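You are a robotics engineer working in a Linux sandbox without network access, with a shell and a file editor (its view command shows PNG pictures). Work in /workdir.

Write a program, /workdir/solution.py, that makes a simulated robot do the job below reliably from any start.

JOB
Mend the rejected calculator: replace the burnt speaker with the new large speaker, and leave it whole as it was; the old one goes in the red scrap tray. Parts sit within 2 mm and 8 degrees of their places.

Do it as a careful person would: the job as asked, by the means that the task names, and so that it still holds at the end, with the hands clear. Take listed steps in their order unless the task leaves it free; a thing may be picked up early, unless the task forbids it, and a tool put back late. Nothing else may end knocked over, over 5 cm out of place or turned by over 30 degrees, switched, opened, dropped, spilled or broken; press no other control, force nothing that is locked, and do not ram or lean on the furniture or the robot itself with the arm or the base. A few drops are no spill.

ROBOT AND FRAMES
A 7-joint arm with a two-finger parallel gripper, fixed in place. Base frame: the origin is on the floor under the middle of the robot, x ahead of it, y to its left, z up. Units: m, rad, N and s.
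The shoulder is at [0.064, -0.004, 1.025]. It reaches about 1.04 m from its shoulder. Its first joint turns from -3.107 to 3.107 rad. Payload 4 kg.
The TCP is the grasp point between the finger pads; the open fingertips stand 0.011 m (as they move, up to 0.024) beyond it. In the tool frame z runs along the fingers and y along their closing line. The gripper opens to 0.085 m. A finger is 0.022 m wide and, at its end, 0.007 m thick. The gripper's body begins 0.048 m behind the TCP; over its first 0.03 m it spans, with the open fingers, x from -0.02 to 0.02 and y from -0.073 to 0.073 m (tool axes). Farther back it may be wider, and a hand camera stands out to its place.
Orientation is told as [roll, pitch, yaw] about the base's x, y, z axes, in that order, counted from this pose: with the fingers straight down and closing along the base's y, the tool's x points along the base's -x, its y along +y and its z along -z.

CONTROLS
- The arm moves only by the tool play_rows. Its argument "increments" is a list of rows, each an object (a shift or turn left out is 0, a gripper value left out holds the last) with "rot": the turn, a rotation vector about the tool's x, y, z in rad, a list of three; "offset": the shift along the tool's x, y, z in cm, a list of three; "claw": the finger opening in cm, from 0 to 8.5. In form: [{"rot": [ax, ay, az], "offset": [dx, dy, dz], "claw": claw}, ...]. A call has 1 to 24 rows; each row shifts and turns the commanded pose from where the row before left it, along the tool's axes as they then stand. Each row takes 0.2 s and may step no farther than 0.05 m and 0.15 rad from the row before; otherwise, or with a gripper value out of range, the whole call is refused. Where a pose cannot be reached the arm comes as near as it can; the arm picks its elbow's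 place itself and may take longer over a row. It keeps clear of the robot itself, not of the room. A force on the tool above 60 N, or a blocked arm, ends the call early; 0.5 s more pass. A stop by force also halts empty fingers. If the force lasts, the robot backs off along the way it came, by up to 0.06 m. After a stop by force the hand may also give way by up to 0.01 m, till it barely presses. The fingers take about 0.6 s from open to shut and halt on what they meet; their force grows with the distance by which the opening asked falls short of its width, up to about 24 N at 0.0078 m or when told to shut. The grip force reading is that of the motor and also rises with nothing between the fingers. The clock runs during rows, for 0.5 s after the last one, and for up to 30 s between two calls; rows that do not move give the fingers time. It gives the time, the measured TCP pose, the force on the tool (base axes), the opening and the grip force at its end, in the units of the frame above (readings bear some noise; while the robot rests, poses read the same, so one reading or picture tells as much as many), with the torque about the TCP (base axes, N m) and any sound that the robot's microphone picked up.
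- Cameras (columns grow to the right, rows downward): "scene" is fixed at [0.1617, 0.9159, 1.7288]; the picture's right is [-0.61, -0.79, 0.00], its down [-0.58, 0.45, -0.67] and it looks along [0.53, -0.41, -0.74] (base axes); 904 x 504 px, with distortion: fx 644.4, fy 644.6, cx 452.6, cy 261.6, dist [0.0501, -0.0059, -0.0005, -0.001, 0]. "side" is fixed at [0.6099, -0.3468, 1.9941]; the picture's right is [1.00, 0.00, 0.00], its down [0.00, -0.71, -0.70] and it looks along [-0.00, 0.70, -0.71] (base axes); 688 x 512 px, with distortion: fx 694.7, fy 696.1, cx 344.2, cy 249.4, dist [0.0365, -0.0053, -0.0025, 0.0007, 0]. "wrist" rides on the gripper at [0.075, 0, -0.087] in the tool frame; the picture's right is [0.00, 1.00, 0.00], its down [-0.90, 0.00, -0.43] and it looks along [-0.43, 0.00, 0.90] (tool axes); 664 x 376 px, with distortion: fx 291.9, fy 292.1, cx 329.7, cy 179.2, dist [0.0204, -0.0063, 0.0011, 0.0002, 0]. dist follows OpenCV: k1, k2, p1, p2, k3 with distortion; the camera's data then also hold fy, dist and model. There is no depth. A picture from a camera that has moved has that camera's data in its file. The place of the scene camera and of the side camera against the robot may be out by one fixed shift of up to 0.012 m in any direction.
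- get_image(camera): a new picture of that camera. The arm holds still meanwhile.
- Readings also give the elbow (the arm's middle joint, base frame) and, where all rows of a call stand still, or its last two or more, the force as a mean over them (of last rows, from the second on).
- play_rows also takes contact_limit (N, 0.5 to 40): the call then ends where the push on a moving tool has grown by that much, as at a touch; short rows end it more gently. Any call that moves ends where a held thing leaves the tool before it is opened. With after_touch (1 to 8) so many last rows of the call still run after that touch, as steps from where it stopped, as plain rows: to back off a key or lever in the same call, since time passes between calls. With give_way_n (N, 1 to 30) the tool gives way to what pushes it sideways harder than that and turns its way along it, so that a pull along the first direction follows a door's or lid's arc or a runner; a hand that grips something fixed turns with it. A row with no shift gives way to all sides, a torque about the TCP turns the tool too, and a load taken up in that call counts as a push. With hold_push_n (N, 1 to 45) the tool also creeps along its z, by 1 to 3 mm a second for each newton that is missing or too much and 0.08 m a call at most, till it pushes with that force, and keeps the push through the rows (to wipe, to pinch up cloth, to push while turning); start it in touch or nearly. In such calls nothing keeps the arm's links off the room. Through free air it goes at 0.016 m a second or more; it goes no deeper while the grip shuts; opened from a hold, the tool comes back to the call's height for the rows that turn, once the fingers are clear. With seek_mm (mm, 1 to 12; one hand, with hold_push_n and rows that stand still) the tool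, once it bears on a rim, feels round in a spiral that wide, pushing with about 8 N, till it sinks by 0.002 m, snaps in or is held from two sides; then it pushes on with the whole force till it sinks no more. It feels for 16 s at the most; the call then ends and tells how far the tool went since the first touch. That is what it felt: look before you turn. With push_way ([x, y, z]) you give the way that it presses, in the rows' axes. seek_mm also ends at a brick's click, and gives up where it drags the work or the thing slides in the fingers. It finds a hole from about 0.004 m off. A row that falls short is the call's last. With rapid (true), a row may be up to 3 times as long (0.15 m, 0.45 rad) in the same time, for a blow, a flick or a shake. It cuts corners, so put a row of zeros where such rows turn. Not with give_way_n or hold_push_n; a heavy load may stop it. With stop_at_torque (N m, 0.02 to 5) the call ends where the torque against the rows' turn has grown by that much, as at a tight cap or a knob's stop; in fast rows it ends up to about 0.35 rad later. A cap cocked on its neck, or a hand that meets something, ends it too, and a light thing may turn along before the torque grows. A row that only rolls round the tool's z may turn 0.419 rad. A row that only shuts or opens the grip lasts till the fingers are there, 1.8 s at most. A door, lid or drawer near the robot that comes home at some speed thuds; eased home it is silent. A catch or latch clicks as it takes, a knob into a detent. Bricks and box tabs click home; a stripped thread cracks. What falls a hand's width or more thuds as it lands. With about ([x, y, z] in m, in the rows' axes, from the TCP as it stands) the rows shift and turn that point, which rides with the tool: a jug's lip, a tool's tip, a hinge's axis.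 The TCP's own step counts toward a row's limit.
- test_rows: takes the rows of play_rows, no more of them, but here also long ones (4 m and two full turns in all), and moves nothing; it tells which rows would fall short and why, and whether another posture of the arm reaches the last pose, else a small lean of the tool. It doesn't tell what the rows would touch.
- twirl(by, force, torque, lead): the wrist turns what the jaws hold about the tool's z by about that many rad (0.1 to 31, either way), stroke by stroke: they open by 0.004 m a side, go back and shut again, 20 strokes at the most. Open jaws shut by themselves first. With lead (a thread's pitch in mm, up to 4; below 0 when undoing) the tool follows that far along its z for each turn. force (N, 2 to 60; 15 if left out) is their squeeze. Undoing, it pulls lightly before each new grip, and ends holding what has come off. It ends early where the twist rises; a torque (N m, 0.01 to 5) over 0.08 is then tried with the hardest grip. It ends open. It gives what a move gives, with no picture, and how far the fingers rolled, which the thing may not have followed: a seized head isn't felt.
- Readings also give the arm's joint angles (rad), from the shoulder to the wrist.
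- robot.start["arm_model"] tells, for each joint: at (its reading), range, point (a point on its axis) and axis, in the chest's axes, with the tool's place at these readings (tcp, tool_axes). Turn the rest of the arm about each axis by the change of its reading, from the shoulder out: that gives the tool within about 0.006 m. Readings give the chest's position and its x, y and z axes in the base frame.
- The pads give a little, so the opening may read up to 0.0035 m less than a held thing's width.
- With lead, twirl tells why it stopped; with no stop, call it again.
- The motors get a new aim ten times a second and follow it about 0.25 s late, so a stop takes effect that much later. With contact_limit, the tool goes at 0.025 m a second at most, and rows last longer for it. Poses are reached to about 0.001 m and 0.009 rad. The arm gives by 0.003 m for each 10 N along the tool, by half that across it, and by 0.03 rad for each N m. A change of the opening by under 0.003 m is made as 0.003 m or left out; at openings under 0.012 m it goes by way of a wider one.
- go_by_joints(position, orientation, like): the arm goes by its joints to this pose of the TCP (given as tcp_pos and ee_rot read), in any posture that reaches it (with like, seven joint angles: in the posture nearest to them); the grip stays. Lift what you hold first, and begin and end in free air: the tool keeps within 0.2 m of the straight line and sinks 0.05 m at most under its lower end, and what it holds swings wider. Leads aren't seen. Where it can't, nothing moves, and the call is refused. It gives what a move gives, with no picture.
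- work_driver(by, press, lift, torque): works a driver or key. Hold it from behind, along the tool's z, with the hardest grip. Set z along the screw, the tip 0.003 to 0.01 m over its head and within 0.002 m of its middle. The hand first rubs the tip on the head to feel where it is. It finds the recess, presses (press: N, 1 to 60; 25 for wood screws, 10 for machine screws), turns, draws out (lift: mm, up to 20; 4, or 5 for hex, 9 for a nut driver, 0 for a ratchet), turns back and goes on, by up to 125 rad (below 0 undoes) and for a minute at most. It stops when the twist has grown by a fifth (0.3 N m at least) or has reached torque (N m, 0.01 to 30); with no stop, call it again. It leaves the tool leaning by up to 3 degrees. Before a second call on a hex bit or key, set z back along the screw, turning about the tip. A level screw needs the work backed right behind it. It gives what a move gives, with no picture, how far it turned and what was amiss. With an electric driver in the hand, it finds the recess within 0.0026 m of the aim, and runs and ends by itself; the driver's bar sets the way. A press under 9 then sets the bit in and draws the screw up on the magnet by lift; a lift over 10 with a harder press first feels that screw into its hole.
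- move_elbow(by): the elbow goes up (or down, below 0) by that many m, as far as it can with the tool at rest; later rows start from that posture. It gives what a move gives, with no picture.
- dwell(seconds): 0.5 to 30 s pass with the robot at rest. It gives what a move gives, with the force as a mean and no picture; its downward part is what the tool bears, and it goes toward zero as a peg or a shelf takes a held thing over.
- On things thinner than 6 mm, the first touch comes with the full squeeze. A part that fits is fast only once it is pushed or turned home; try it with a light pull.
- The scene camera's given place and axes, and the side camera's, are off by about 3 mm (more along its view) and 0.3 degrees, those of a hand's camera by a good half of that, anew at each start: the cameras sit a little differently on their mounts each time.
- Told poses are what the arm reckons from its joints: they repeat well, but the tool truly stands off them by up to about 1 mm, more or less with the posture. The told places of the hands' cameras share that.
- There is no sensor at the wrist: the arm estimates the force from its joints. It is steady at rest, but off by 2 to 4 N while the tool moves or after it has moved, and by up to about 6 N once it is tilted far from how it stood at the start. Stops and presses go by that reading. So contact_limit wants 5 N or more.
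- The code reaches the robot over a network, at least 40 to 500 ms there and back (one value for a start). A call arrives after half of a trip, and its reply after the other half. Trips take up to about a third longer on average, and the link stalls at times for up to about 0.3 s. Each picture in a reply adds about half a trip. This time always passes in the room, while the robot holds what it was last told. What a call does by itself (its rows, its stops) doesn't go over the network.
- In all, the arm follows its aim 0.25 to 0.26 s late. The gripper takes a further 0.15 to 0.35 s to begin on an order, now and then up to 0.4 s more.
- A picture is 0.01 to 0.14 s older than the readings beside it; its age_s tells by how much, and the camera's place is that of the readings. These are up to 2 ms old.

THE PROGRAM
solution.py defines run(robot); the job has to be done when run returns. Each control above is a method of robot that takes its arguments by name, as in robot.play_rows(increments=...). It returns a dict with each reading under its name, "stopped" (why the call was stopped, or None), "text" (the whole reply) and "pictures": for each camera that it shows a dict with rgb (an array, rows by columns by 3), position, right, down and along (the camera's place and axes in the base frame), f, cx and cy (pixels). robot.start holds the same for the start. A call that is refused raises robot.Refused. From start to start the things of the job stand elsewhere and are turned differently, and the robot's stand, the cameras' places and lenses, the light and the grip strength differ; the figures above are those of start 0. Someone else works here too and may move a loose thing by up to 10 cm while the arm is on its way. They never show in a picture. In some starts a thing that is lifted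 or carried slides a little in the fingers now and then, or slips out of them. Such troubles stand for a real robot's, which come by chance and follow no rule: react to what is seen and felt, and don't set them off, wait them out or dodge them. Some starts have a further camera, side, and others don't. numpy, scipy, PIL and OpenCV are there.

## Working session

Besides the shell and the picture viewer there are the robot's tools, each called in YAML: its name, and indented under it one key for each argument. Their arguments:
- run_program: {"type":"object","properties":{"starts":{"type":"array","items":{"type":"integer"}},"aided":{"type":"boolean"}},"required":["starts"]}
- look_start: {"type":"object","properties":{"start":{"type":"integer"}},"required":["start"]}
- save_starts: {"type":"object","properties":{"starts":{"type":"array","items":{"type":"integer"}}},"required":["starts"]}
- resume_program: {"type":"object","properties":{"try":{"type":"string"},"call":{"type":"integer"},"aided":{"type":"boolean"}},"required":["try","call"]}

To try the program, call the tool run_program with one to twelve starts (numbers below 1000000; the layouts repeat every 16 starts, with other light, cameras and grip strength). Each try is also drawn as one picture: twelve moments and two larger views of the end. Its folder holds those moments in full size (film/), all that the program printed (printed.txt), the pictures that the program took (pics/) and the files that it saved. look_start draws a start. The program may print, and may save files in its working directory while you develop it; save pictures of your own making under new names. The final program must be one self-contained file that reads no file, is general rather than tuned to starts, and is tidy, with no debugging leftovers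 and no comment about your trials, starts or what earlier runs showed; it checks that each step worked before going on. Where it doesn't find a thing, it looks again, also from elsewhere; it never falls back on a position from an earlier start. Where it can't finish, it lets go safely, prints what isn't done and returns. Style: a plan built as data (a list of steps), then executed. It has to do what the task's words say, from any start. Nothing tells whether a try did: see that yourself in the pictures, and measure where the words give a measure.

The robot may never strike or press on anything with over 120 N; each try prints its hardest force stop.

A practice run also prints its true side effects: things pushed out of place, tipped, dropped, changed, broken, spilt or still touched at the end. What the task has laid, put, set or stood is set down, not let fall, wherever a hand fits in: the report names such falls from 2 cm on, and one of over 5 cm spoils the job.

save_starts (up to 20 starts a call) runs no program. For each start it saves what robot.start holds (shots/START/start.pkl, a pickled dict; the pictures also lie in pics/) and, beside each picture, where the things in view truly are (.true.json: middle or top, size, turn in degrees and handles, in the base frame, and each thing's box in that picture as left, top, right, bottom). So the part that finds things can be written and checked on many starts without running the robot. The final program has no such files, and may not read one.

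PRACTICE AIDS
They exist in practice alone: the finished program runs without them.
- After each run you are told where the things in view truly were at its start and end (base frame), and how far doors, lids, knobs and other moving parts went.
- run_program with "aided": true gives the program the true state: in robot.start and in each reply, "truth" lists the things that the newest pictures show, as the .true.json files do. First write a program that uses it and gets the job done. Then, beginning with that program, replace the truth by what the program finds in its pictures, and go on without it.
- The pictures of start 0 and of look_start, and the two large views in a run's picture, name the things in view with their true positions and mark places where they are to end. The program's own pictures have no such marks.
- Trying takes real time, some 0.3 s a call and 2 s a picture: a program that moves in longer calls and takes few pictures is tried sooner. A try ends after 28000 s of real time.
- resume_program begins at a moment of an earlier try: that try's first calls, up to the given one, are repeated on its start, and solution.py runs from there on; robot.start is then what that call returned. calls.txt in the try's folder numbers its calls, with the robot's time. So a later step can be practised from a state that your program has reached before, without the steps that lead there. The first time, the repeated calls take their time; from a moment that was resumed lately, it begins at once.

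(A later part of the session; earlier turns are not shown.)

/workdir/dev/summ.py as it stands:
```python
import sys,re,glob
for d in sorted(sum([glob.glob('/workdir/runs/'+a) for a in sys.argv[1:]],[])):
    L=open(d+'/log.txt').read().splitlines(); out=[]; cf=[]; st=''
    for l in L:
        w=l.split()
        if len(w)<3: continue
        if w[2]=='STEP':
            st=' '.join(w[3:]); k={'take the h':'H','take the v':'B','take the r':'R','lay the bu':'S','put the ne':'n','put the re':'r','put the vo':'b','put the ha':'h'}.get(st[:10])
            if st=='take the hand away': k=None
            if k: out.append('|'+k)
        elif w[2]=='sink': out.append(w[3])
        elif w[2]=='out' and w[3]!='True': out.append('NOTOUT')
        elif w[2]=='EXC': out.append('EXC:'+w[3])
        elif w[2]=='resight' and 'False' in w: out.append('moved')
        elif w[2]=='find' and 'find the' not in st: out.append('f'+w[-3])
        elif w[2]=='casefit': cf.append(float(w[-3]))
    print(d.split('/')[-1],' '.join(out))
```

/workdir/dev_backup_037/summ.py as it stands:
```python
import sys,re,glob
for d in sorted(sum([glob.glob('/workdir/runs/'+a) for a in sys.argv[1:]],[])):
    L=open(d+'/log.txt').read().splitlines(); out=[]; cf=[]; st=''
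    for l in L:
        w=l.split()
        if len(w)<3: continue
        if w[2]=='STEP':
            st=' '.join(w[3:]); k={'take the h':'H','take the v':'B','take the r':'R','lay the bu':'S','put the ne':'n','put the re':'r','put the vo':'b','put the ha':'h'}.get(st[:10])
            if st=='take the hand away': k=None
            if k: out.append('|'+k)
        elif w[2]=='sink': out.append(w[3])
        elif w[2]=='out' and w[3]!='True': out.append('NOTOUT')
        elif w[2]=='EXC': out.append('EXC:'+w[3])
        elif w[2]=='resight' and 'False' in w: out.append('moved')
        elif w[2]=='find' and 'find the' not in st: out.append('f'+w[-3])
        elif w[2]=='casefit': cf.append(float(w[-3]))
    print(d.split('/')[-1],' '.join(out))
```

run_program:
  starts: [170,171,172,173,174,175,176,177,178,179,180,181]

```text
start 170: the program ran to its end; ended at 325 s after 238 calls; force stops 0; side effects: none; picture: runs/044_start170/film.png
truly, at the start (base frame, m): large speaker middle [0.565, 0.343, 0.767], turned -70.0 degrees; service hatch middle [0.498, 0.485, 0.804], turned -45.0 degrees; red scrap tray top [0.659, 0.272, 0.764], turned -59.0 degrees; rejected calculator middle [0.498, 0.485, 0.783], turned -45.0 degrees
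truly, at the end (base frame, m): large speaker middle [0.498, 0.485, 0.777], turned -45.0 degrees; service hatch middle [0.498, 0.484, 0.804], turned -45.0 degrees; burnt speaker middle [0.662, 0.275, 0.771], turned -50.0 degrees; red scrap tray top [0.659, 0.272, 0.764], turned -59.0 degrees; rejected calculator middle [0.498, 0.484, 0.783], turned -45.0 degrees; marker pen middle [0.679, 0.608, 0.769], turned -39.0 degrees; hand brush middle [0.735, 0.453, 0.799], turned -42.0 degrees; scrap tray middle [0.659, 0.272, 0.772], turned -59.0 degrees; cross screwdriver middle [0.728, 0.658, 0.775], turned -49.0 degrees; pliers middle [0.781, 0.708, 0.768], turned -37.0 degrees; desk fan vanes middle [0.536, 0.878, 1.025], turned to 0.0 degrees (shut 0.0, open 180.0); desk fan speed dial middle [0.508, 0.873, 0.807], turned to 0.0 degrees (shut 0.0, open 120.0); desk fan middle [0.577, 0.885, 0.959], turned -80.0 degrees
truly, parts that move: desk fan vanes turns from 0 (shut) to 180 (open) degrees: 0 at the start, 0 to 0 on the way, 0 at the end; desk fan speed dial turns from 0 (shut) to 120 (open) degrees: 0 at the start, 0 to 0 on the way, 0 at the end
lay the burnt speaker in the scrap tray: the burnt speaker slipped out of the fingers
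lay the burnt speaker in the scrap tray: the burnt speaker is not where it was
put the new speaker in: the new speaker slipped out of the fingers
put the new speaker in: the new speaker is not where it was
The calculator has its new speaker and is whole again; the burnt one is in the scrap tray.
calls 238 pics 56 t 325 cpu 16

start 171: the program ran to its end; ended at 328 s after 220 calls; force stops 0; side effects: none; picture: runs/044_start171/film.png
truly, at the start (base frame, m): large speaker middle [0.553, 0.381, 0.767], turned -6.0 degrees; service hatch middle [0.499, 0.555, 0.804], turned -45.0 degrees; red scrap tray top [0.696, 0.406, 0.764], turned -71.0 degrees; rejected calculator middle [0.499, 0.555, 0.783], turned -45.0 degrees
truly, at the end (base frame, m): large speaker middle [0.497, 0.556, 0.777], turned 45.0 degrees; service hatch middle [0.498, 0.555, 0.804], turned -45.0 degrees; burnt speaker middle [0.697, 0.406, 0.771], turned -24.0 degrees; red scrap tray top [0.696, 0.406, 0.764], turned -71.0 degrees; rejected calculator middle [0.498, 0.555, 0.783], turned -45.0 degrees; marker pen middle [0.679, 0.679, 0.769], turned -39.0 degrees; hand brush middle [0.736, 0.523, 0.799], turned -42.0 degrees; scrap tray middle [0.696, 0.406, 0.772], turned -71.0 degrees; cross screwdriver middle [0.728, 0.728, 0.775], turned -49.0 degrees; pliers middle [0.781, 0.778, 0.768], turned -37.0 degrees; desk fan vanes middle [0.537, 0.948, 1.025], turned to 0.0 degrees (shut 0.0, open 180.0); desk fan speed dial middle [0.508, 0.943, 0.807], turned to 0.0 degrees (shut 0.0, open 120.0); desk fan middle [0.578, 0.955, 0.959], turned -80.0 degrees
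truly, parts that move: desk fan vanes turns from 0 (shut) to 180 (open) degrees: 0 at the start, 0 to 0 on the way, 0 at the end; desk fan speed dial turns from 0 (shut) to 120 (open) degrees: 0 at the start, 0 to 0 on the way, 0 at the end; top drawer unit drawer slides from 0 (shut) to 455 (open) mm: 0 at the start, 0 to 0 on the way, 0 at the end
The calculator has its new speaker and is whole again; the burnt one is in the scrap tray.
calls 220 pics 50 t 327 cpu 17

start 172: the program ran to its end; ended at 315 s after 215 calls; force stops 0; side effects: none; picture: runs/044_start172/film.png
truly, at the start (base frame, m): large speaker middle [0.523, 0.384, 0.767], turned -47.0 degrees; service hatch middle [0.569, 0.485, 0.804], turned -45.0 degrees; red scrap tray top [0.678, 0.358, 0.764], turned -38.0 degrees
truly, at the end (base frame, m): large speaker middle [0.569, 0.484, 0.777], turned 46.0 degrees; service hatch middle [0.569, 0.484, 0.804], turned -45.0 degrees; burnt speaker middle [0.68, 0.36, 0.771], turned -38.0 degrees; red scrap tray top [0.678, 0.358, 0.764], turned -38.0 degrees; rejected calculator middle [0.569, 0.484, 0.783], turned -45.0 degrees; scrap tray middle [0.678, 0.358, 0.772], turned -38.0 degrees; marker pen middle [0.749, 0.608, 0.769], turned -39.0 degrees; hand brush middle [0.806, 0.453, 0.799], turned -42.0 degrees; cross screwdriver middle [0.799, 0.658, 0.775], turned -49.0 degrees; pliers middle [0.851, 0.708, 0.768], turned -37.0 degrees; desk fan vanes middle [0.607, 0.878, 1.025], turned to 0.0 degrees (shut 0.0, open 180.0); desk fan speed dial middle [0.579, 0.873, 0.807], turned to 0.0 degrees (shut 0.0, open 120.0); desk fan middle [0.648, 0.885, 0.959], turned -80.0 degrees
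truly, parts that move: desk fan vanes turns from 0 (shut) to 180 (open) degrees: 0 at the start, 0 to 0 on the way, 0 at the end; desk fan speed dial turns from 0 (shut) to 120 (open) degrees: 0 at the start, 0 to 0 on the way, 0 at the end
The calculator has its new speaker and is whole again; the burnt one is in the scrap tray.
calls 215 pics 50 t 315 cpu 16

start 173: the program ran to its end; ended at 300 s after 210 calls; force stops 0; side effects: none; picture: runs/044_start173/film.png
truly, at the start (base frame, m): large speaker middle [0.495, 0.362, 0.767], turned -90.0 degrees; service hatch middle [0.392, 0.449, 0.804], turned -45.0 degrees; red scrap tray top [0.562, 0.278, 0.764], turned 25.0 degrees; scrap tray middle [0.562, 0.278, 0.772], turned 25.0 degrees
truly, at the end (base frame, m): large speaker middle [0.391, 0.449, 0.777], turned -91.0 degrees; service hatch middle [0.392, 0.449, 0.804], turned -45.0 degrees; burnt speaker middle [0.563, 0.279, 0.771], turned -65.0 degrees; red scrap tray top [0.562, 0.278, 0.764], turned 25.0 degrees; rejected calculator middle [0.392, 0.449, 0.783], turned -45.0 degrees; marker pen middle [0.573, 0.573, 0.769], turned -39.0 degrees; hand brush middle [0.629, 0.417, 0.799], turned -42.0 degrees; scrap tray middle [0.562, 0.278, 0.772], turned 25.0 degrees; cross screwdriver middle [0.622, 0.622, 0.775], turned -49.0 degrees; pliers middle [0.675, 0.672, 0.768], turned -37.0 degrees; desk fan vanes middle [0.43, 0.842, 1.025], turned to 0.0 degrees (shut 0.0, open 180.0); desk fan speed dial middle [0.402, 0.837, 0.807], turned to 0.0 degrees (shut 0.0, open 120.0); desk fan middle [0.471, 0.85, 0.959], turned -80.0 degrees
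truly, parts that move: desk fan vanes turns from 0 (shut) to 180 (open) degrees: 0 at the start, 0 to 0 on the way, 0 at the end; desk fan speed dial turns from 0 (shut) to 120 (open) degrees: 0 at the start, 0 to 0 on the way, 0 at the end; top drawer unit drawer slides from 0 (shut) to 455 (open) mm: 0 at the start, 0 to 0 on the way, 0 at the end
The calculator has its new speaker and is whole again; the burnt one is in the scrap tray.
calls 210 pics 49 t 300 cpu 14

start 174: the program ran to its end; ended at 287 s after 213 calls; force stops 0; side effects: none; picture: runs/044_start174/film.png
truly, at the start (base frame, m): large speaker middle [0.497, 0.345, 0.767], turned 161.0 degrees; service hatch middle [0.498, 0.485, 0.804], turned -45.0 degrees; red scrap tray top [0.623, 0.314, 0.764], turned -79.0 degrees; rejected calculator middle [0.498, 0.485, 0.783], turned -45.0 degrees; red reject bin middle [0.176, 0.813, 0.822], turned -45.0 degrees
truly, at the end (base frame, m): large speaker middle [0.498, 0.484, 0.777], turned -135.0 degrees; service hatch middle [0.498, 0.484, 0.804], turned -45.0 degrees; burnt speaker middle [0.622, 0.315, 0.771], turned -35.0 degrees; red scrap tray top [0.623, 0.314, 0.764], turned -79.0 degrees; rejected calculator middle [0.498, 0.484, 0.783], turned -45.0 degrees; scrap tray middle [0.623, 0.314, 0.772], turned -79.0 degrees; marker pen middle [0.679, 0.608, 0.769], turned -39.0 degrees; hand brush middle [0.735, 0.453, 0.799], turned -42.0 degrees; cross screwdriver middle [0.728, 0.658, 0.775], turned -49.0 degrees; pliers middle [0.781, 0.708, 0.768], turned -37.0 degrees; desk fan vanes middle [0.536, 0.878, 1.025], turned to 0.0 degrees (shut 0.0, open 180.0); desk fan speed dial middle [0.508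, 0.873, 0.807], turned to 0.0 degrees (shut 0.0, open 120.0); desk fan middle [0.577, 0.885, 0.959], turned -80.0 degrees
truly, parts that move: desk fan vanes turns from 0 (shut) to 180 (open) degrees: 0 at the start, 0 to 0 on the way, 0 at the end; desk fan speed dial turns from 0 (shut) to 120 (open) degrees: 0 at the start, 0 to 0 on the way, 0 at the end; top drawer unit drawer slides from 0 (shut) to 455 (open) mm: 0 at the start, 0 to 0 on the way, 0 at the end
The calculator has its new speaker and is whole again; the burnt one is in the scrap tray.
calls 213 pics 49 t 287 cpu 13

start 175: the program ran to its end; ended at 252 s after 219 calls; force stops 0; side effects: none; picture: runs/044_start175/film.png
truly, at the start (base frame, m): large speaker middle [0.383, 0.451, 0.767], turned 50.0 degrees; service hatch middle [0.463, 0.52, 0.804], turned -45.0 degrees; red scrap tray top [0.537, 0.359, 0.764], turned -45.0 degrees
truly, at the end (base frame, m): large speaker middle [0.463, 0.52, 0.777], turned 136.0 degrees; service hatch middle [0.463, 0.52, 0.804], turned -45.0 degrees; burnt speaker middle [0.538, 0.361, 0.771], turned -45.0 degrees; red scrap tray top [0.537, 0.359, 0.764], turned -45.0 degrees; rejected calculator middle [0.463, 0.52, 0.783], turned -45.0 degrees; scrap tray middle [0.537, 0.359, 0.772], turned -45.0 degrees; marker pen middle [0.643, 0.644, 0.769], turned -39.0 degrees; hand brush middle [0.7, 0.488, 0.799], turned -42.0 degrees; cross screwdriver middle [0.693, 0.693, 0.775], turned -49.0 degrees; pliers middle [0.745, 0.743, 0.768], turned -37.0 degrees; desk fan vanes middle [0.501, 0.913, 1.025], turned to 0.0 degrees (shut 0.0, open 180.0); desk fan speed dial middle [0.473, 0.908, 0.807], turned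 to 0.0 degrees (shut 0.0, open 120.0); desk fan middle [0.542, 0.92, 0.959], turned -80.0 degrees
truly, parts that move: desk fan vanes turns from 0 (shut) to 180 (open) degrees: 0 at the start, 0 to 0 on the way, 0 at the end; desk fan speed dial turns from 0 (shut) to 120 (open) degrees: 0 at the start, 0 to 0 on the way, 0 at the end; top drawer unit drawer slides from 0 (shut) to 455 (open) mm: 0 at the start, 0 to 0 on the way, 0 at the end
put the voice board back: the voice board is not where it was
The calculator has its new speaker and is whole again; the burnt one is in the scrap tray.
calls 219 pics 53 t 252 cpu 15

start 176: the program ran to its end; ended at 262 s after 214 calls; force stops 0; side effects: none; picture: runs/044_start176/film.png
truly, at the start (base frame, m): large speaker middle [0.501, 0.382, 0.767], turned -126.0 degrees; service hatch middle [0.463, 0.52, 0.804], turned -45.0 degrees; red scrap tray top [0.643, 0.385, 0.764], turned -67.0 degrees; scrap tray middle [0.643, 0.385, 0.772], turned -67.0 degrees
truly, at the end (base frame, m): large speaker middle [0.462, 0.52, 0.777], turned -45.0 degrees; service hatch middle [0.463, 0.52, 0.804], turned -45.0 degrees; burnt speaker middle [0.644, 0.386, 0.771], turned -67.0 degrees; red scrap tray top [0.643, 0.385, 0.764], turned -67.0 degrees; rejected calculator middle [0.463, 0.52, 0.783], turned -45.0 degrees; marker pen middle [0.643, 0.644, 0.769], turned -39.0 degrees; scrap tray middle [0.643, 0.385, 0.772], turned -67.0 degrees; hand brush middle [0.7, 0.488, 0.799], turned -42.0 degrees; cross screwdriver middle [0.693, 0.693, 0.775], turned -49.0 degrees; pliers middle [0.745, 0.743, 0.768], turned -37.0 degrees; desk fan vanes middle [0.501, 0.913, 1.025],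 turned to 0.0 degrees (shut 0.0, open 180.0); desk fan speed dial middle [0.473, 0.908, 0.807], turned to 0.0 degrees (shut 0.0, open 120.0); desk fan middle [0.542, 0.92, 0.959], turned -80.0 degrees
truly, parts that move: desk fan vanes turns from 0 (shut) to 180 (open) degrees: 0 at the start, 0 to 0 on the way, 0 at the end; desk fan speed dial turns from 0 (shut) to 120 (open) degrees: 0 at the start, 0 to 0 on the way, 0 at the end; top drawer unit drawer slides from 0 (shut) to 455 (open) mm: 0 at the start, 0 to 0 on the way, 0 at the end
The calculator has its new speaker and is whole again; the burnt one is in the scrap tray.
calls 214 pics 49 t 262 cpu 16

start 177: the program ran to its end; ended at 269 s after 213 calls; force stops 0; side effects: none; picture: runs/044_start177/film.png
truly, at the start (base frame, m): large speaker middle [0.623, 0.212, 0.767], turned -28.0 degrees; service hatch middle [0.534, 0.378, 0.804], turned -45.0 degrees; red scrap tray top [0.718, 0.143, 0.764], turned -72.0 degrees; rejected calculator middle [0.534, 0.378, 0.783], turned -45.0 degrees
truly, at the end (base frame, m): large speaker middle [0.534, 0.378, 0.777], turned -45.0 degrees; service hatch middle [0.534, 0.378, 0.804], turned -45.0 degrees; burnt speaker middle [0.716, 0.143, 0.771], turned -27.0 degrees; red scrap tray top [0.718, 0.143, 0.764], turned -72.0 degrees; rejected calculator middle [0.534, 0.378, 0.783], turned -45.0 degrees; marker pen middle [0.714, 0.502, 0.769], turned -39.0 degrees; hand brush middle [0.771, 0.346, 0.799], turned -42.0 degrees; cross screwdriver middle [0.764, 0.552, 0.775], turned -49.0 degrees; scrap tray middle [0.718, 0.143, 0.772], turned -72.0 degrees; pliers middle [0.816, 0.601, 0.768], turned -37.0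 degrees; desk fan vanes middle [0.572, 0.771, 1.025], turned to 0.0 degrees (shut 0.0, open 180.0); desk fan speed dial middle [0.544, 0.766, 0.807], turned to 0.0 degrees (shut 0.0, open 120.0); desk fan middle [0.613, 0.779, 0.959], turned -80.0 degrees
truly, parts that move: desk fan vanes turns from 0 (shut) to 180 (open) degrees: 0 at the start, 0 to 0 on the way, 0 at the end; desk fan speed dial turns from 0 (shut) to 120 (open) degrees: 0 at the start, 0 to 0 on the way, 0 at the end; top drawer unit drawer slides from 0 (shut) to 455 (open) mm: 0 at the start, 0 to 0 on the way, 0 at the end
The calculator has its new speaker and is whole again; the burnt one is in the scrap tray.
calls 213 pics 50 t 269 cpu 15

start 178: the program ran to its end; ended at 247 s after 210 calls; force stops 0; side effects: none; picture: runs/044_start178/film.png
truly, at the start (base frame, m): large speaker middle [0.486, 0.338, 0.767], turned 91.0 degrees; service hatch middle [0.428, 0.485, 0.804], turned -45.0 degrees; red scrap tray top [0.597, 0.293, 0.764], turned -54.0 degrees; rejected calculator middle [0.428, 0.485, 0.783], turned -45.0 degrees
truly, at the end (base frame, m): large speaker middle [0.427, 0.484, 0.777], turned 90.0 degrees; service hatch middle [0.428, 0.484, 0.804], turned -45.0 degrees; burnt speaker middle [0.596, 0.297, 0.771], turned -54.0 degrees; red scrap tray top [0.597, 0.293, 0.764], turned -54.0 degrees; rejected calculator middle [0.428, 0.484, 0.783], turned -45.0 degrees; marker pen middle [0.608, 0.608, 0.769], turned -39.0 degrees; hand brush middle [0.665, 0.453, 0.799], turned -42.0 degrees; scrap tray middle [0.597, 0.293, 0.772], turned -54.0 degrees; cross screwdriver middle [0.657, 0.658, 0.775], turned -49.0 degrees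; pliers middle [0.71, 0.708, 0.768], turned -37.0 degrees; desk fan vanes middle [0.466, 0.878, 1.025], turned to 0.0 degrees (shut 0.0, open 180.0); desk fan speed dial middle [0.437, 0.873, 0.807], turned to 0.0 degrees (shut 0.0, open 120.0); desk fan middle [0.506, 0.885, 0.959], turned -80.0 degrees
truly, parts that move: desk fan vanes turns from 0 (shut) to 180 (open) degrees: 0 at the start, 0 to 0 on the way, 0 at the end; desk fan speed dial turns from 0 (shut) to 120 (open) degrees: 0 at the start, 0 to 0 on the way, 0 at the end; top drawer unit drawer slides from 0 (shut) to 455 (open) mm: 0 at the start, 0 to 0 on the way, 0 at the end
The calculator has its new speaker and is whole again; the burnt one is in the scrap tray.
calls 210 pics 49 t 246 cpu 13

start 179: the program ran to its end; ended at 256 s after 217 calls; force stops 0; side effects: none; picture: runs/044_start179/film.png
truly, at the start (base frame, m): large speaker middle [0.562, 0.314, 0.767], turned 135.0 degrees; service hatch middle [0.498, 0.485, 0.804], turned -45.0 degrees; red scrap tray top [0.709, 0.288, 0.764], turned -33.0 degrees
truly, at the end (base frame, m): large speaker middle [0.497, 0.485, 0.777], turned -134.0 degrees; service hatch middle [0.498, 0.484, 0.804], turned -45.0 degrees; burnt speaker middle [0.709, 0.288, 0.771], turned -34.0 degrees; red scrap tray top [0.709, 0.288, 0.764], turned -33.0 degrees; rejected calculator middle [0.498, 0.484, 0.783], turned -45.0 degrees; marker pen middle [0.679, 0.608, 0.769], turned -39.0 degrees; hand brush middle [0.735, 0.453, 0.799], turned -42.0 degrees; cross screwdriver middle [0.728, 0.658, 0.775], turned -49.0 degrees; scrap tray middle [0.709, 0.288, 0.772], turned -33.0 degrees; pliers middle [0.781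, 0.708, 0.768], turned -37.0 degrees; desk fan vanes middle [0.536, 0.878, 1.025], turned to 0.0 degrees (shut 0.0, open 180.0); desk fan speed dial middle [0.508, 0.873, 0.807], turned to 0.0 degrees (shut 0.0, open 120.0); desk fan middle [0.577, 0.885, 0.959], turned -80.0 degrees
truly, parts that move: desk fan vanes turns from 0 (shut) to 180 (open) degrees: 0 at the start, 0 to 0 on the way, 0 at the end; desk fan speed dial turns from 0 (shut) to 120 (open) degrees: 0 at the start, 0 to 0 on the way, 0 at the end
The calculator has its new speaker and is whole again; the burnt one is in the scrap tray.
calls 217 pics 53 t 256 cpu 15

start 180: the program ran to its end; ended at 314 s after 247 calls; force stops 0; side effects: none; picture: runs/044_start180/film.png
truly, at the start (base frame, m): large speaker middle [0.539, 0.33, 0.767], turned 27.0 degrees; service hatch middle [0.463, 0.52, 0.804], turned -45.0 degrees; red scrap tray top [0.614, 0.412, 0.764], turned -90.0 degrees
truly, at the end (base frame, m): large speaker middle [0.463, 0.52, 0.777], turned 90.0 degrees; service hatch middle [0.463, 0.52, 0.804], turned -45.0 degrees; burnt speaker middle [0.613, 0.413, 0.771], turned -46.0 degrees; red scrap tray top [0.614, 0.412, 0.764], turned -90.0 degrees; rejected calculator middle [0.463, 0.52, 0.783], turned -45.0 degrees; scrap tray middle [0.614, 0.412, 0.772], turned -90.0 degrees; marker pen middle [0.643, 0.644, 0.769], turned -39.0 degrees; hand brush middle [0.7, 0.488, 0.799], turned -42.0 degrees; cross screwdriver middle [0.693, 0.693, 0.775], turned -49.0 degrees; pliers middle [0.745, 0.743, 0.768], turned -37.0 degrees; desk fan vanes middle [0.501, 0.913, 1.025], turned to 0.0 degrees (shut 0.0, open 180.0); desk fan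 speed dial middle [0.473, 0.908, 0.807], turned to 0.0 degrees (shut 0.0, open 120.0); desk fan middle [0.542, 0.92, 0.959], turned -80.0 degrees
truly, parts that move: desk fan vanes turns from 0 (shut) to 180 (open) degrees: 0 at the start, 0 to 0 on the way, 0 at the end; desk fan speed dial turns from 0 (shut) to 120 (open) degrees: 0 at the start, 0 to 0 on the way, 0 at the end; top drawer unit drawer slides from 0 (shut) to 455 (open) mm: 0 at the start, 0 to 0 on the way, 0 at the end
The calculator has its new speaker and is whole again; the burnt one is in the scrap tray.
calls 247 pics 49 t 314 cpu 17

start 181: the program ran to its end; ended at 320 s after 207 calls; force stops 0; side effects: none; picture: runs/044_start181/film.png
truly, at the start (base frame, m): large speaker middle [0.434, 0.295, 0.767], turned 1.0 degrees; service hatch middle [0.392, 0.449, 0.804], turned -45.0 degrees; red scrap tray top [0.567, 0.235, 0.764], turned -27.0 degrees; rejected calculator middle [0.392, 0.449, 0.783], turned -45.0 degrees; red reject bin middle [0.07, 0.778, 0.822], turned -45.0 degrees
truly, at the end (base frame, m): large speaker middle [0.392, 0.449, 0.777], turned 91.0 degrees; service hatch middle [0.392, 0.449, 0.804], turned -45.0 degrees; burnt speaker middle [0.565, 0.236, 0.771], turned -28.0 degrees; red scrap tray top [0.567, 0.235, 0.764], turned -27.0 degrees; rejected calculator middle [0.392, 0.449, 0.783], turned -45.0 degrees; marker pen middle [0.573, 0.573, 0.769], turned -39.0 degrees; hand brush middle [0.629, 0.417, 0.799], turned -42.0 degrees; scrap tray middle [0.567, 0.235, 0.772], turned -27.0 degrees; cross screwdriver middle [0.622, 0.622, 0.775], turned -49.0 degrees; pliers middle [0.675, 0.672, 0.768], turned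 -37.0 degrees; desk fan vanes middle [0.43, 0.842, 1.025], turned to 0.0 degrees (shut 0.0, open 180.0); desk fan speed dial middle [0.402, 0.837, 0.807], turned to 0.0 degrees (shut 0.0, open 120.0); desk fan middle [0.471, 0.85, 0.959], turned -80.0 degrees
truly, parts that move: desk fan vanes turns from 0 (shut) to 180 (open) degrees: 0 at the start, 0 to 0 on the way, 0 at the end; desk fan speed dial turns from 0 (shut) to 120 (open) degrees: 0 at the start, 0 to 0 on the way, 0 at the end; top drawer unit drawer slides from 0 (shut) to 455 (open) mm: 0 at the start, 0 to 0 on the way, 0 at the end
The calculator has its new speaker and is whole again; the burnt one is in the scrap tray.
calls 207 pics 50 t 320 cpu 17
```

```bash
cd /workdir; python3 dev/summ.py '044*'; for s in 170 171 172 173 174 175 176 177 178 179 180 181; do echo -n "$s: "; grep ' grip ' runs/044_start$s/log.txt | awk '{printf "%s(%s,%s,%s) ", $4, $(NF-4), $(NF-2), $NF}'; echo; done
```

```text
044_start170 -0.3 |H -0.3 |B 1.1 |R -0.2 |S EXC:Dropped f0.73 moved EXC:Moved f0.55 f0.76 4.6 moved |n EXC:Dropped f0.95 moved EXC:Moved -0.3 |r 2.2 |b 1.2 |h 1.2
044_start171 2.5 |H -0.0 |B 1.1 f0.78 |R 1.7 |S 3.0 |n -0.2 |r 1.8 |b f0.77 2.0 |h 1.3
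044_start172 4.1 |H -0.4 |B 1.0 |R 1.6 |S 1.4 |n 0.0 |r 1.6 |b 2.0 |h 1.1
044_start173 -0.1 |H -0.0 |B 1.1 |R -0.7 |S 0.8 |n -0.1 |r 1.4 |b 1.2 |h 1.3
044_start174 0.6 |H 0.8 |B 1.1 |R 0.5 |S -0.2 |n -0.1 |r 2.0 |b 2.5 |h 1.3
044_start175 -0.9 |H -0.5 |B 1.0 |R -0.5 |S 1.3 |n -0.1 |r 1.5 |b f0.92 moved EXC:Moved 0.5 |h 1.1
044_start176 -0.2 |H 0.0 |B 0.8 f0.80 |R 1.0 |S 0.8 |n 0.0 |r 1.5 |b f0.79 1.1 |h 1.1
044_start177 -0.2 |H -0.1 |B 1.2 f0.80 |R 2.3 |S 0.8 |n -0.3 |r 1.4 |b 2.1 |h 0.7
044_start178 0.1 |H -0.1 |B 0.8 |R -0.3 |S 0.6 |n -0.1 |r 1.5 |b 0.9 |h 0.9
044_start179 2.1 |H -0.3 |B 1.3 f0.80 |R 3.3 |S 0.1 |n 0.0 |r 1.6 |b 1.1 |h 1.1
044_start180 -0.6 |H 0.0 |B 1.0 f0.80 |R 1.9 |S -0.0 |n -0.2 |r 1.4 |b f0.79 2.3 |h 2.1 2.0 1.9 2.4 2.0 1.8 2.6 1.0
044_start181 -1.2 |H -0.2 |B 0.6 f0.77 |R -0.3 |S 0.7 |n -0.0 |r 1.3 |b f0.74 f0.79 1.0 |h 1.2
170: hatch(23,0.00,0.00) voice(27,0.00,0.00) retainer(39,0.00,0.76) burnt(29,0.00,0.00) burnt(29,0.00,0.60) new(29,0.00,0.07) new(29,0.00,0.01) retainer(39,0.00,0.21) voice(27,0.00,0.16) hatch(23,0.00,0.16) 
171: hatch(23,0.00,0.00) voice(27,0.00,0.00) retainer(39,0.00,0.11) burnt(29,0.00,0.00) new(29,0.00,0.54) retainer(39,0.00,0.16) voice(27,0.00,0.16) hatch(23,0.00,0.16) 
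172: hatch(23,0.00,0.00) voice(27,0.00,0.00) retainer(39,0.00,0.27) burnt(29,0.00,0.00) new(29,0.00,0.87) retainer(39,0.00,0.54) voice(27,0.00,0.16) hatch(23,0.00,0.16) 
173: hatch(23,0.00,0.00) voice(27,0.00,0.00) retainer(39,0.00,0.87) burnt(29,0.00,0.00) new(29,0.00,0.00) retainer(39,0.00,0.16) voice(27,0.00,0.16) hatch(23,0.00,0.16) 
174: hatch(23,0.00,0.00) voice(27,0.00,0.00) retainer(39,0.00,0.62) burnt(29,0.00,0.00) new(29,0.00,0.94) retainer(39,0.00,0.68) voice(27,0.00,0.16) hatch(23,0.00,0.16) 
175: hatch(23,0.00,0.00) voice(27,0.00,0.00) retainer(39,0.00,0.59) burnt(29,0.00,0.00) new(29,0.00,0.91) retainer(39,0.00,0.16) voice(27,0.00,0.21) hatch(23,0.00,0.16) 
176: hatch(23,0.00,0.00) voice(27,0.00,0.00) retainer(39,0.00,0.32) burnt(29,0.00,0.00) new(29,0.00,0.14) retainer(39,0.00,0.16) voice(27,0.00,0.16) hatch(23,0.00,0.16) 
177: hatch(23,0.00,0.00) voice(27,0.00,0.00) retainer(39,0.00,1.51) burnt(29,0.00,0.00) new(29,0.00,0.06) retainer(39,0.00,0.16) voice(27,0.00,0.16) hatch(23,0.00,0.16) 
178: hatch(23,0.00,0.00) voice(27,0.00,0.00) retainer(39,0.00,0.31) burnt(29,0.00,0.00) new(29,0.00,0.06) retainer(39,0.00,0.18) voice(27,0.00,0.16) hatch(23,0.00,0.16) 
179: hatch(23,0.00,0.00) voice(27,0.00,0.00) retainer(39,0.00,0.31) burnt(29,0.00,0.00) new(29,0.00,0.16) retainer(39,0.00,0.16) voice(27,0.00,0.16) hatch(23,0.00,0.16) 
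180: hatch(23,0.00,0.00) voice(27,0.00,0.00) retainer(39,0.00,0.29) burnt(29,0.00,0.00) new(29,0.00,0.46) retainer(39,0.00,0.16) voice(27,0.00,0.16) hatch(23,0.00,0.16) 
181: hatch(23,0.00,0.00) voice(27,0.00,0.00) retainer(39,0.00,0.41) burnt(29,0.00,0.00) new(29,0.00,0.32) retainer(39,0.00,0.16) voice(27,0.00,0.16) hatch(23,0.00,0.16) 
```

View /workdir/runs/044_start171/film.png

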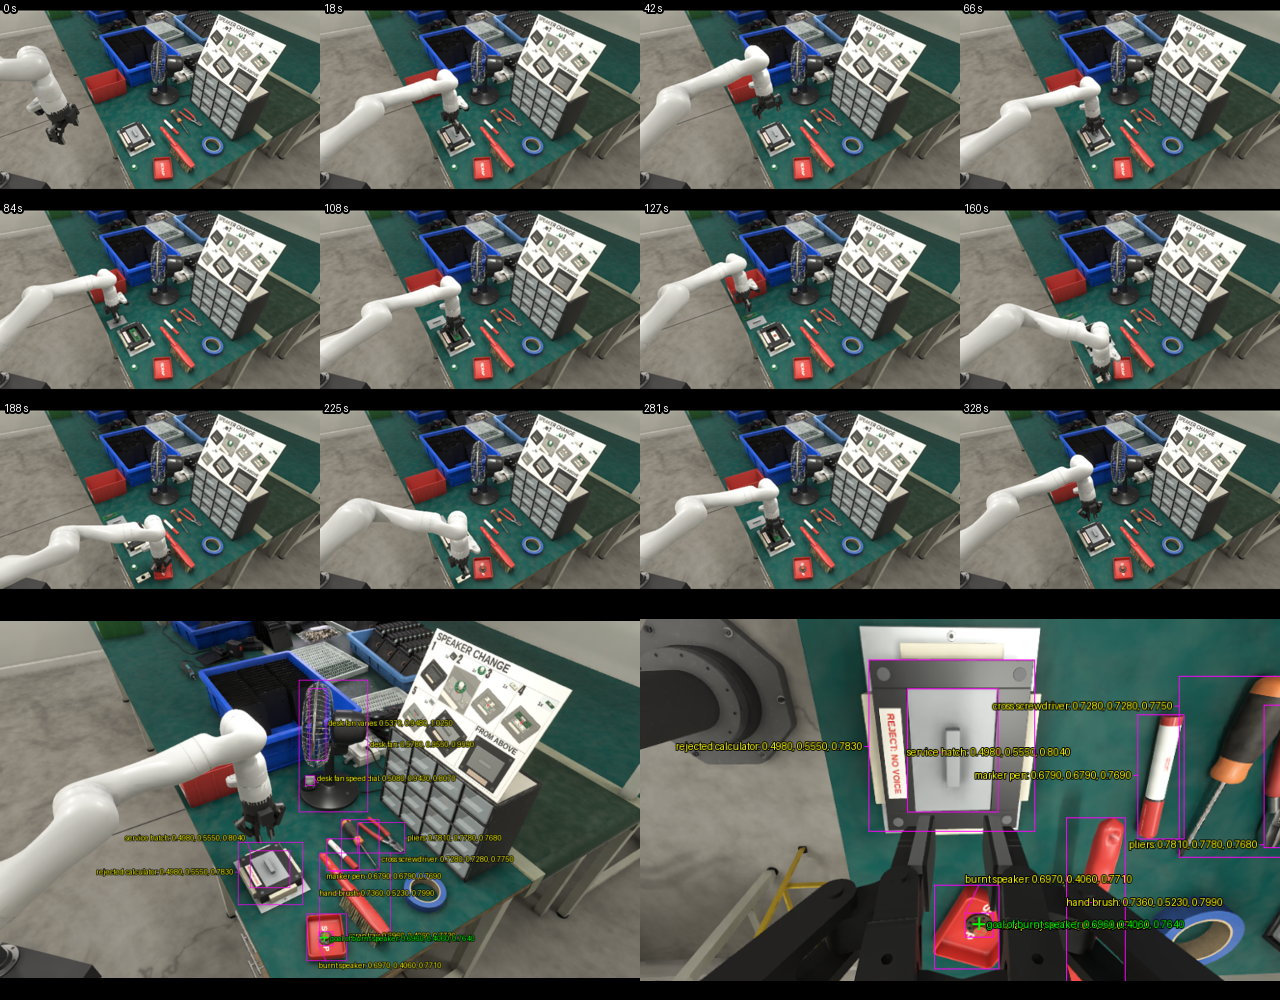

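```bash
cd /workdir; for d in runs/044_start* runs/040_start*; do echo -n "${d##*/}: "; awk '/STEP put the new/{f=1} /STEP put the ret/{f=0} f' $d/log.txt | grep -E 'casefit|settle' | tail -2 | awk '{printf "%s %s %s %s | ", $3,$4,$5,$8}'; echo; done; awk '/STEP put the hatch/{f=1} f' runs/044_start180/log.txt | cut -c1-150 | sed -n '8,75p'
```

```text
044_start170: casefit (-0.2,0.0,0.2 y0.0 0.90 | settle (0.1,0.7,-29.8 y0.2 0.96 | 
044_start171: casefit (-0.4,0.5,-0.0 y-0.1 0.91 | settle (-0.6,0.4,-30.0 y0.4 0.95 | 
044_start172: casefit (-0.1,0.4,-0.1 y-0.0 0.91 | settle (1.0,-0.1,-30.1 y0.7 0.95 | 
044_start173: casefit (-0.1,0.5,-0.2 y0.0 0.90 | settle (0.3,0.5,-30.2 y-0.3 0.95 | 
044_start174: casefit (-0.0,0.2,0.2 y-0.1 0.90 | settle (0.5,0.5,-29.8 y0.1 0.96 | 
044_start175: casefit (-0.4,0.2,-0.0 y-0.0 0.89 | settle (0.3,-0.0,-30.0 y0.5 0.96 | 
044_start176: casefit (-0.4,-0.1,0.1 y-0.1 0.90 | settle (-0.2,-0.4,-29.9 y0.0 0.94 | 
044_start177: casefit (0.5,0.2,0.2 y0.0 0.90 | settle (1.3,-0.3,-29.8 y0.1 0.94 | 
044_start178: casefit (-0.5,0.2,-0.1 y-0.1 0.91 | settle (0.1,-0.8,-30.1 y-0.3 0.93 | 
044_start179: casefit (-0.0,0.4,0.3 y-0.0 0.90 | settle (0.1,0.2,-29.7 y0.6 0.94 | 
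044_start180: casefit (-0.5,0.3,0.2 y-0.0 0.90 | settle (-0.3,0.2,-29.8 y0.1 0.94 | 
044_start181: casefit (-0.3,0.5,0.1 y-0.0 0.91 | settle (0.2,0.6,-29.9 y0.5 0.94 | 
040_start158: casefit (-0.1,-0.1,0.2 y0.0 0.91 | settle (-0.1,0.2,-29.8 y-0.5 0.94 | 
040_start159: casefit (-0.6,0.2,0.0 y0.0 0.91 | settle (-0.2,-0.4,-30.0 y0.1 0.94 | 
040_start160: casefit (-0.3,0.3,0.2 y0.0 0.90 | settle (0.7,0.7,-29.8 y0.1 0.91 | 
040_start161: casefit (-0.1,0.6,0.1 y-0.0 0.90 | settle (-0.1,0.5,-29.9 y0.6 0.93 | 
040_start162: casefit (-0.1,0.4,0.1 y0.0 0.91 | settle (0.8,-0.5,-29.9 y-0.8 0.95 | 
040_start163: casefit (-0.2,0.2,-0.1 y-0.0 0.90 | settle (0.5,1.1,-30.1 y-0.1 0.93 | 
040_start164: casefit (-0.3,0.4,0.4 y0.0 0.91 | settle (-0.2,0.6,-29.6 y0.5 0.93 | 
040_start165: casefit (-0.4,0.3,-0.2 y-0.0 0.90 | settle (-0.4,0.2,-30.2 y-0.1 0.94 | 
040_start166: casefit (0.0,0.6,0.1 y0.0 0.90 | settle (0.6,0.5,-29.9 y5.8 0.96 | 
040_start167: casefit (-0.4,0.6,-0.1 y-0.0 0.90 | settle (0.1,1.0,-30.1 y0.4 0.95 | 
040_start168: casefit (0.4,0.3,0.2 y0.0 0.90 | settle (1.1,-0.6,-29.8 y0.1 0.93 | 
040_start169: casefit (-0.2,0.5,0.5 y-0.0 0.91 | settle (0.5,0.4,-29.5 y0.1 0.92 | 
193  256.1    look wrist 45
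193  256.1  settle (-168.3,-48.4,-40.0 y-89.8 l-0.0,0.0) m 0.92 s 0.74
193  256.1  resight hatch True (-168.3,-48.4,-40.0 y-89.8 l-0.0,0.0) 
193  256.1  grip hatch (-168.3,-48.4,-35.2 y-89.8 l-0.0,0.0) w 12 op 23 plain 0.00 awk 0.16
194  258.3    arm (-168.6,-48.0,-34.8 y-89.9 l0.0,-0.1) lag 0.4 F[-0.2  0.8  1. ] op 22.9 q7 -0.19 dev 0.20  
195  259.6    arm (-168.7,-48.0,-34.8 y-89.9 l-0.0,0.0) lag 0.2 F[-0.1  0.9  1. ] op 12.1 q7 -0.19 dev 0.20  
196  261.0    arm (-168.0,-47.9,17.6 y-89.9 l0.0,-0.1) lag 0.4 F[-0.2  0.3 -0.3] op 12.1 q7 -0.21 dev 0.18  
197  264.4    arm (-1.2,-0.6,17.6 y-0.3 l-0.0,0.0) lag 0.4 F[-1.5  0.2 -1.1] op 12.1 q7 1.47 dev 0.03  
198  264.4    look wrist 46
198  264.4  infingers hatch (-1.8,-0.6,11.8 y-0.3 l0.1,0.1) m 0.76 held [-0.5  0.2 -5.2] [ 0.  -0.   0.1] 
198  264.4  casefit (-0.3,-0.0,0.0 y0.1 l0.0,0.0) m 0.83 s 0.69
199  265.9    arm (1.2,0.0,8.2 y0.1 l-0.0,0.1) lag -0.4 F[-2.1 -0.6 -1.2] op 12.1 q7 1.48 dev 0.04  
200  265.9    look wrist 47
200  265.9  infingers hatch (0.3,-0.6,3.0 y-0.1 l0.1,0.1) m 0.85 held [-0.5 -0.2 -5.2] [ 0.   0.  -0.2] 
200  265.9  casefit (-0.4,-0.2,0.5 y0.1 l0.0,0.0) m 0.83 s 0.67
201  267.4    arm (0.4,-0.4,9.0 y0.6 l-0.4,-0.1) lag 0.1 F[-1.6 -0.5 -0.1] op 12.1 q7 1.49 dev 0.03  
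202  268.5    arm (0.4,-0.2,4.9 y0.6 l-0.4,-0.1) lag -0.0 F[-2.3 -0.1 -0.2] op 12.1 q7 1.49 dev 0.03  
203  269.6    arm (0.0,-0.1,3.8 y0.6 l-0.6,0.1) lag 2.9 F[-2.9 -0.9  3.8] op 12.1 q7 1.49 dev 0.03  
204  270.7    arm (0.0,0.0,3.3 y0.6 l-0.5,0.3) lag 6.4 F[-2.7 -0.4  7.6] op 12.1 q7 1.49 dev 0.04  
204  270.7  sink 2.1
205  271.6    arm (0.8,-0.6,9.4 y0.6 l-0.4,-0.1) lag 0.5 F[-2.5  0.3 -0.8] op 12.1 q7 1.49 dev 0.03  
206  272.5    arm (2.1,-0.2,8.7 y0.6 l-0.4,-0.1) lag -0.2 F[-2.4  0.  -1.1] op 12.1 q7 1.49 dev 0.03  
207  273.6    arm (1.9,-0.4,4.8 y0.6 l-0.4,-0.2) lag -0.1 F[-2.9 -0.8  0.1] op 12.1 q7 1.49 dev 0.04  
208  274.7    arm (1.3,0.4,3.8 y0.6 l0.1,-0.3) lag 2.9 F[-3.4 -0.7  3.4] op 12.1 q7 1.49 dev 0.04  
209  275.8    arm (1.1,0.3,3.2 y0.5 l-0.1,-0.8) lag 6.3 F[-3.2 -0.9  8. ] op 12.1 q7 1.49 dev 0.03  
209  275.8  sink 2.0
210  276.7    arm (1.2,-0.7,9.6 y0.6 l-0.2,-0.1) lag 0.7 F[-2.   0.8  0. ] op 12.1 q7 1.49 dev 0.04  
211  277.6    arm (-0.2,-0.3,8.7 y0.6 l-0.3,-0.2) lag -0.2 F[-2.7  0.5 -0.1] op 12.1 q7 1.49 dev 0.03  
212  278.7    arm (-0.1,-0.3,4.9 y0.6 l-0.3,-0.2) lag -0.0 F[-2.9  0.3 -0.3] op 12.1 q7 1.49 dev 0.03  
213  279.8    arm (-0.3,0.5,4.2 y0.6 l-0.0,0.1) lag 3.3 F[-3.  -0.6  3.6] op 12.1 q7 1.49 dev 0.04  
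214  280.9    arm (-0.1,0.5,3.1 y0.6 l0.4,-0.1) lag 6.2 F[-4.1 -1.3  8.1] op 12.1 q7 1.49 dev 0.04  
214  280.9  sink 1.9
215  281.8    arm (-0.3,-0.3,9.1 y0.6 l-0.3,-0.2) lag 0.2 F[-2.5  0.3 -0.4] op 12.1 q7 1.49 dev 0.03  
216  282.7    arm (0.7,0.7,8.5 y0.6 l-0.3,-0.2) lag -0.4 F[-2.6  0.2  0.1] op 12.1 q7 1.49 dev 0.03  
217  283.8    arm (0.7,1.0,4.5 y0.6 l-0.3,-0.2) lag -0.4 F[-1.9  0.2  0.1] op 12.1 q7 1.49 dev 0.03  
218  284.9    arm (0.3,1.0,3.7 y0.6 l-0.2,-0.4) lag 2.8 F[-3.3 -0.6  4.4] op 12.1 q7 1.49 dev 0.03  
219  286.0    arm (0.4,1.0,3.6 y0.6 l-0.1,-0.5) lag 6.7 F[-4.4 -1.9  8.2] op 12.1 q7 1.48 dev 0.03  
219  286.0  sink 2.4
220  286.9    arm (0.3,0.8,9.2 y0.6 l-0.2,-0.1) lag 0.3 F[-1.9 -0.7  0. ] op 12.1 q7 1.49 dev 0.03  
221  287.8    arm (1.3,-1.0,9.5 y0.6 l-0.2,-0.1) lag 0.6 F[-2.3 -0.2  0.3] op 12.1 q7 1.49 dev 0.03  
222  288.9    arm (1.1,-1.1,4.6 y0.6 l-0.3,-0.2) lag -0.3 F[-3.2 -1.3  0.2] op 12.1 q7 1.49 dev 0.03  
223  290.0    arm (0.7,-0.2,4.1 y0.6 l-0.3,0.1) lag 3.2 F[-2.5  0.4  4. ] op 12.1 q7 1.49 dev 0.03  
224  291.1    arm (0.8,-0.2,3.2 y0.6 l-0.4,0.1) lag 6.3 F[-3.1 -0.2  7.4] op 12.1 q7 1.49 dev 0.03  
224  291.1  sink 2.0
225  292.0    arm (0.4,-1.4,9.4 y0.6 l-0.2,-0.2) lag 0.5 F[-3.3 -0.7  0.3] op 12.1 q7 1.49 dev 0.03  
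226  292.9    arm (2.7,-0.5,8.6 y0.6 l-0.3,-0.1) lag -0.3 F[-3.4 -0.8  0.6] op 12.1 q7 1.49 dev 0.03  
227  293.9    arm (3.2,-0.3,4.9 y0.6 l-0.3,-0.2) lag -0.0 F[-2.6 -1.6  1.2] op 12.1 q7 1.50 dev 0.04  
228  295.0    arm (3.1,0.2,3.5 y0.4 l0.0,-0.5) lag 2.6 F[-3.5 -2.6  4.6] op 12.1 q7 1.50 dev 0.04  
229  296.1    arm (3.1,0.5,3.0 y0.5 l0.0,-0.7) lag 6.1 F[-3.7 -2.5  8.7] op 12.1 q7 1.49 dev 0.04  
229  296.1  sink 1.8
230  297.0    arm (3.3,-0.7,9.2 y0.6 l-0.2,-0.1) lag 0.3 F[-1.2 -1.5  0.3] op 12.1 q7 1.50 dev 0.04  
231  297.9    arm (-1.7,-0.8,8.9 y0.6 l-0.2,-0.2) lag -0.0 F[-0.8 -1.2  0.3] op 12.1 q7 1.49 dev 0.04  
232  299.0    arm (-1.1,-0.8,4.4 y0.6 l-0.3,-0.2) lag -0.5 F[-1.6 -0.9  0.5] op 12.1 q7 1.49 dev 0.04  
233  300.1    arm (-1.5,0.2,3.9 y0.6 l-0.0,0.2) lag 3.0 F[-1.8 -1.7  4.9] op 12.1 q7 1.50 dev 0.04  
234  301.2    arm (-1.5,0.5,3.8 y0.6 l-0.0,0.3) lag 6.9 F[-2.6 -2.2 10.2] op 12.1 q7 1.50 dev 0.05  
234  301.2  sink 2.6
235  302.1    arm (-1.7,-0.5,9.2 y0.6 l-0.2,-0.2) lag 0.3 F[-2.1 -0.6  0.6] op 12.1 q7 1.49 dev 0.04  
236  303.0    arm (0.7,-1.0,8.3 y0.6 l-0.3,-0.2) lag -0.6 F[-1.4 -0.1  0.9] op 12.1 q7 1.49 dev 0.04  
237  304.1    arm (0.8,-0.6,4.6 y0.6 l-0.3,-0.2) lag -0.3 F[-1.1  0.6  1. ] op 12.1 q7 1.49 dev 0.04  
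238  305.2    arm (0.8,0.2,3.5 y0.6 l0.0,-0.3) lag 2.6 F[-1.6  0.1  4.4] op 12.1 q7 1.49 dev 0.04  
239  306.3    arm (0.7,0.5,2.2 y0.6 l-0.1,0.1) lag 5.3 F[-0.5  0.6  8.9] op 12.1 q7 1.50 dev 0.04  
239  306.3  sink 1.0
240  307.2    arm (0.6,0.5,2.1 y0.5 l-0.1,0.1) lag 8.2 F[-1.7 -0.6 12.7] op 12.1 q7 1.50 dev 0.04  
241  308.1    arm (0.6,0.7,2.0 y0.5 l-0.0,0.1) lag 11.1 F[-2.8 -1.9 16.7] op 12.1 q7 1.49 dev 0.04  
242  309.0    arm (0.5,0.5,0.8 y0.5 l-0.0,0.1) lag 12.9 F[-4.4 -4.1 19.7] op 12.1 q7 1.49 dev 0.04 snap 
243  310.2    arm (0.5,0.4,0.9 y0.5 l-0.0,0.1) lag 0.6 F[0.4 2.3 3.6] op 12.1 q7 1.49 dev 0.04  
244  311.5    arm (0.9,-1.0,0.6 y0.5 l-0.5,-0.1) lag 0.3 F[-1.   0.4  2.2] op 22.9 q7 1.49 dev 0.04  
245  312.8    arm (0.7,-0.5,27.3 y0.5 l-0.3,-0.1) lag 0.6 F[-1.8  1.8  0.9] op 22.9 q7 1.49 dev 0.04  
```

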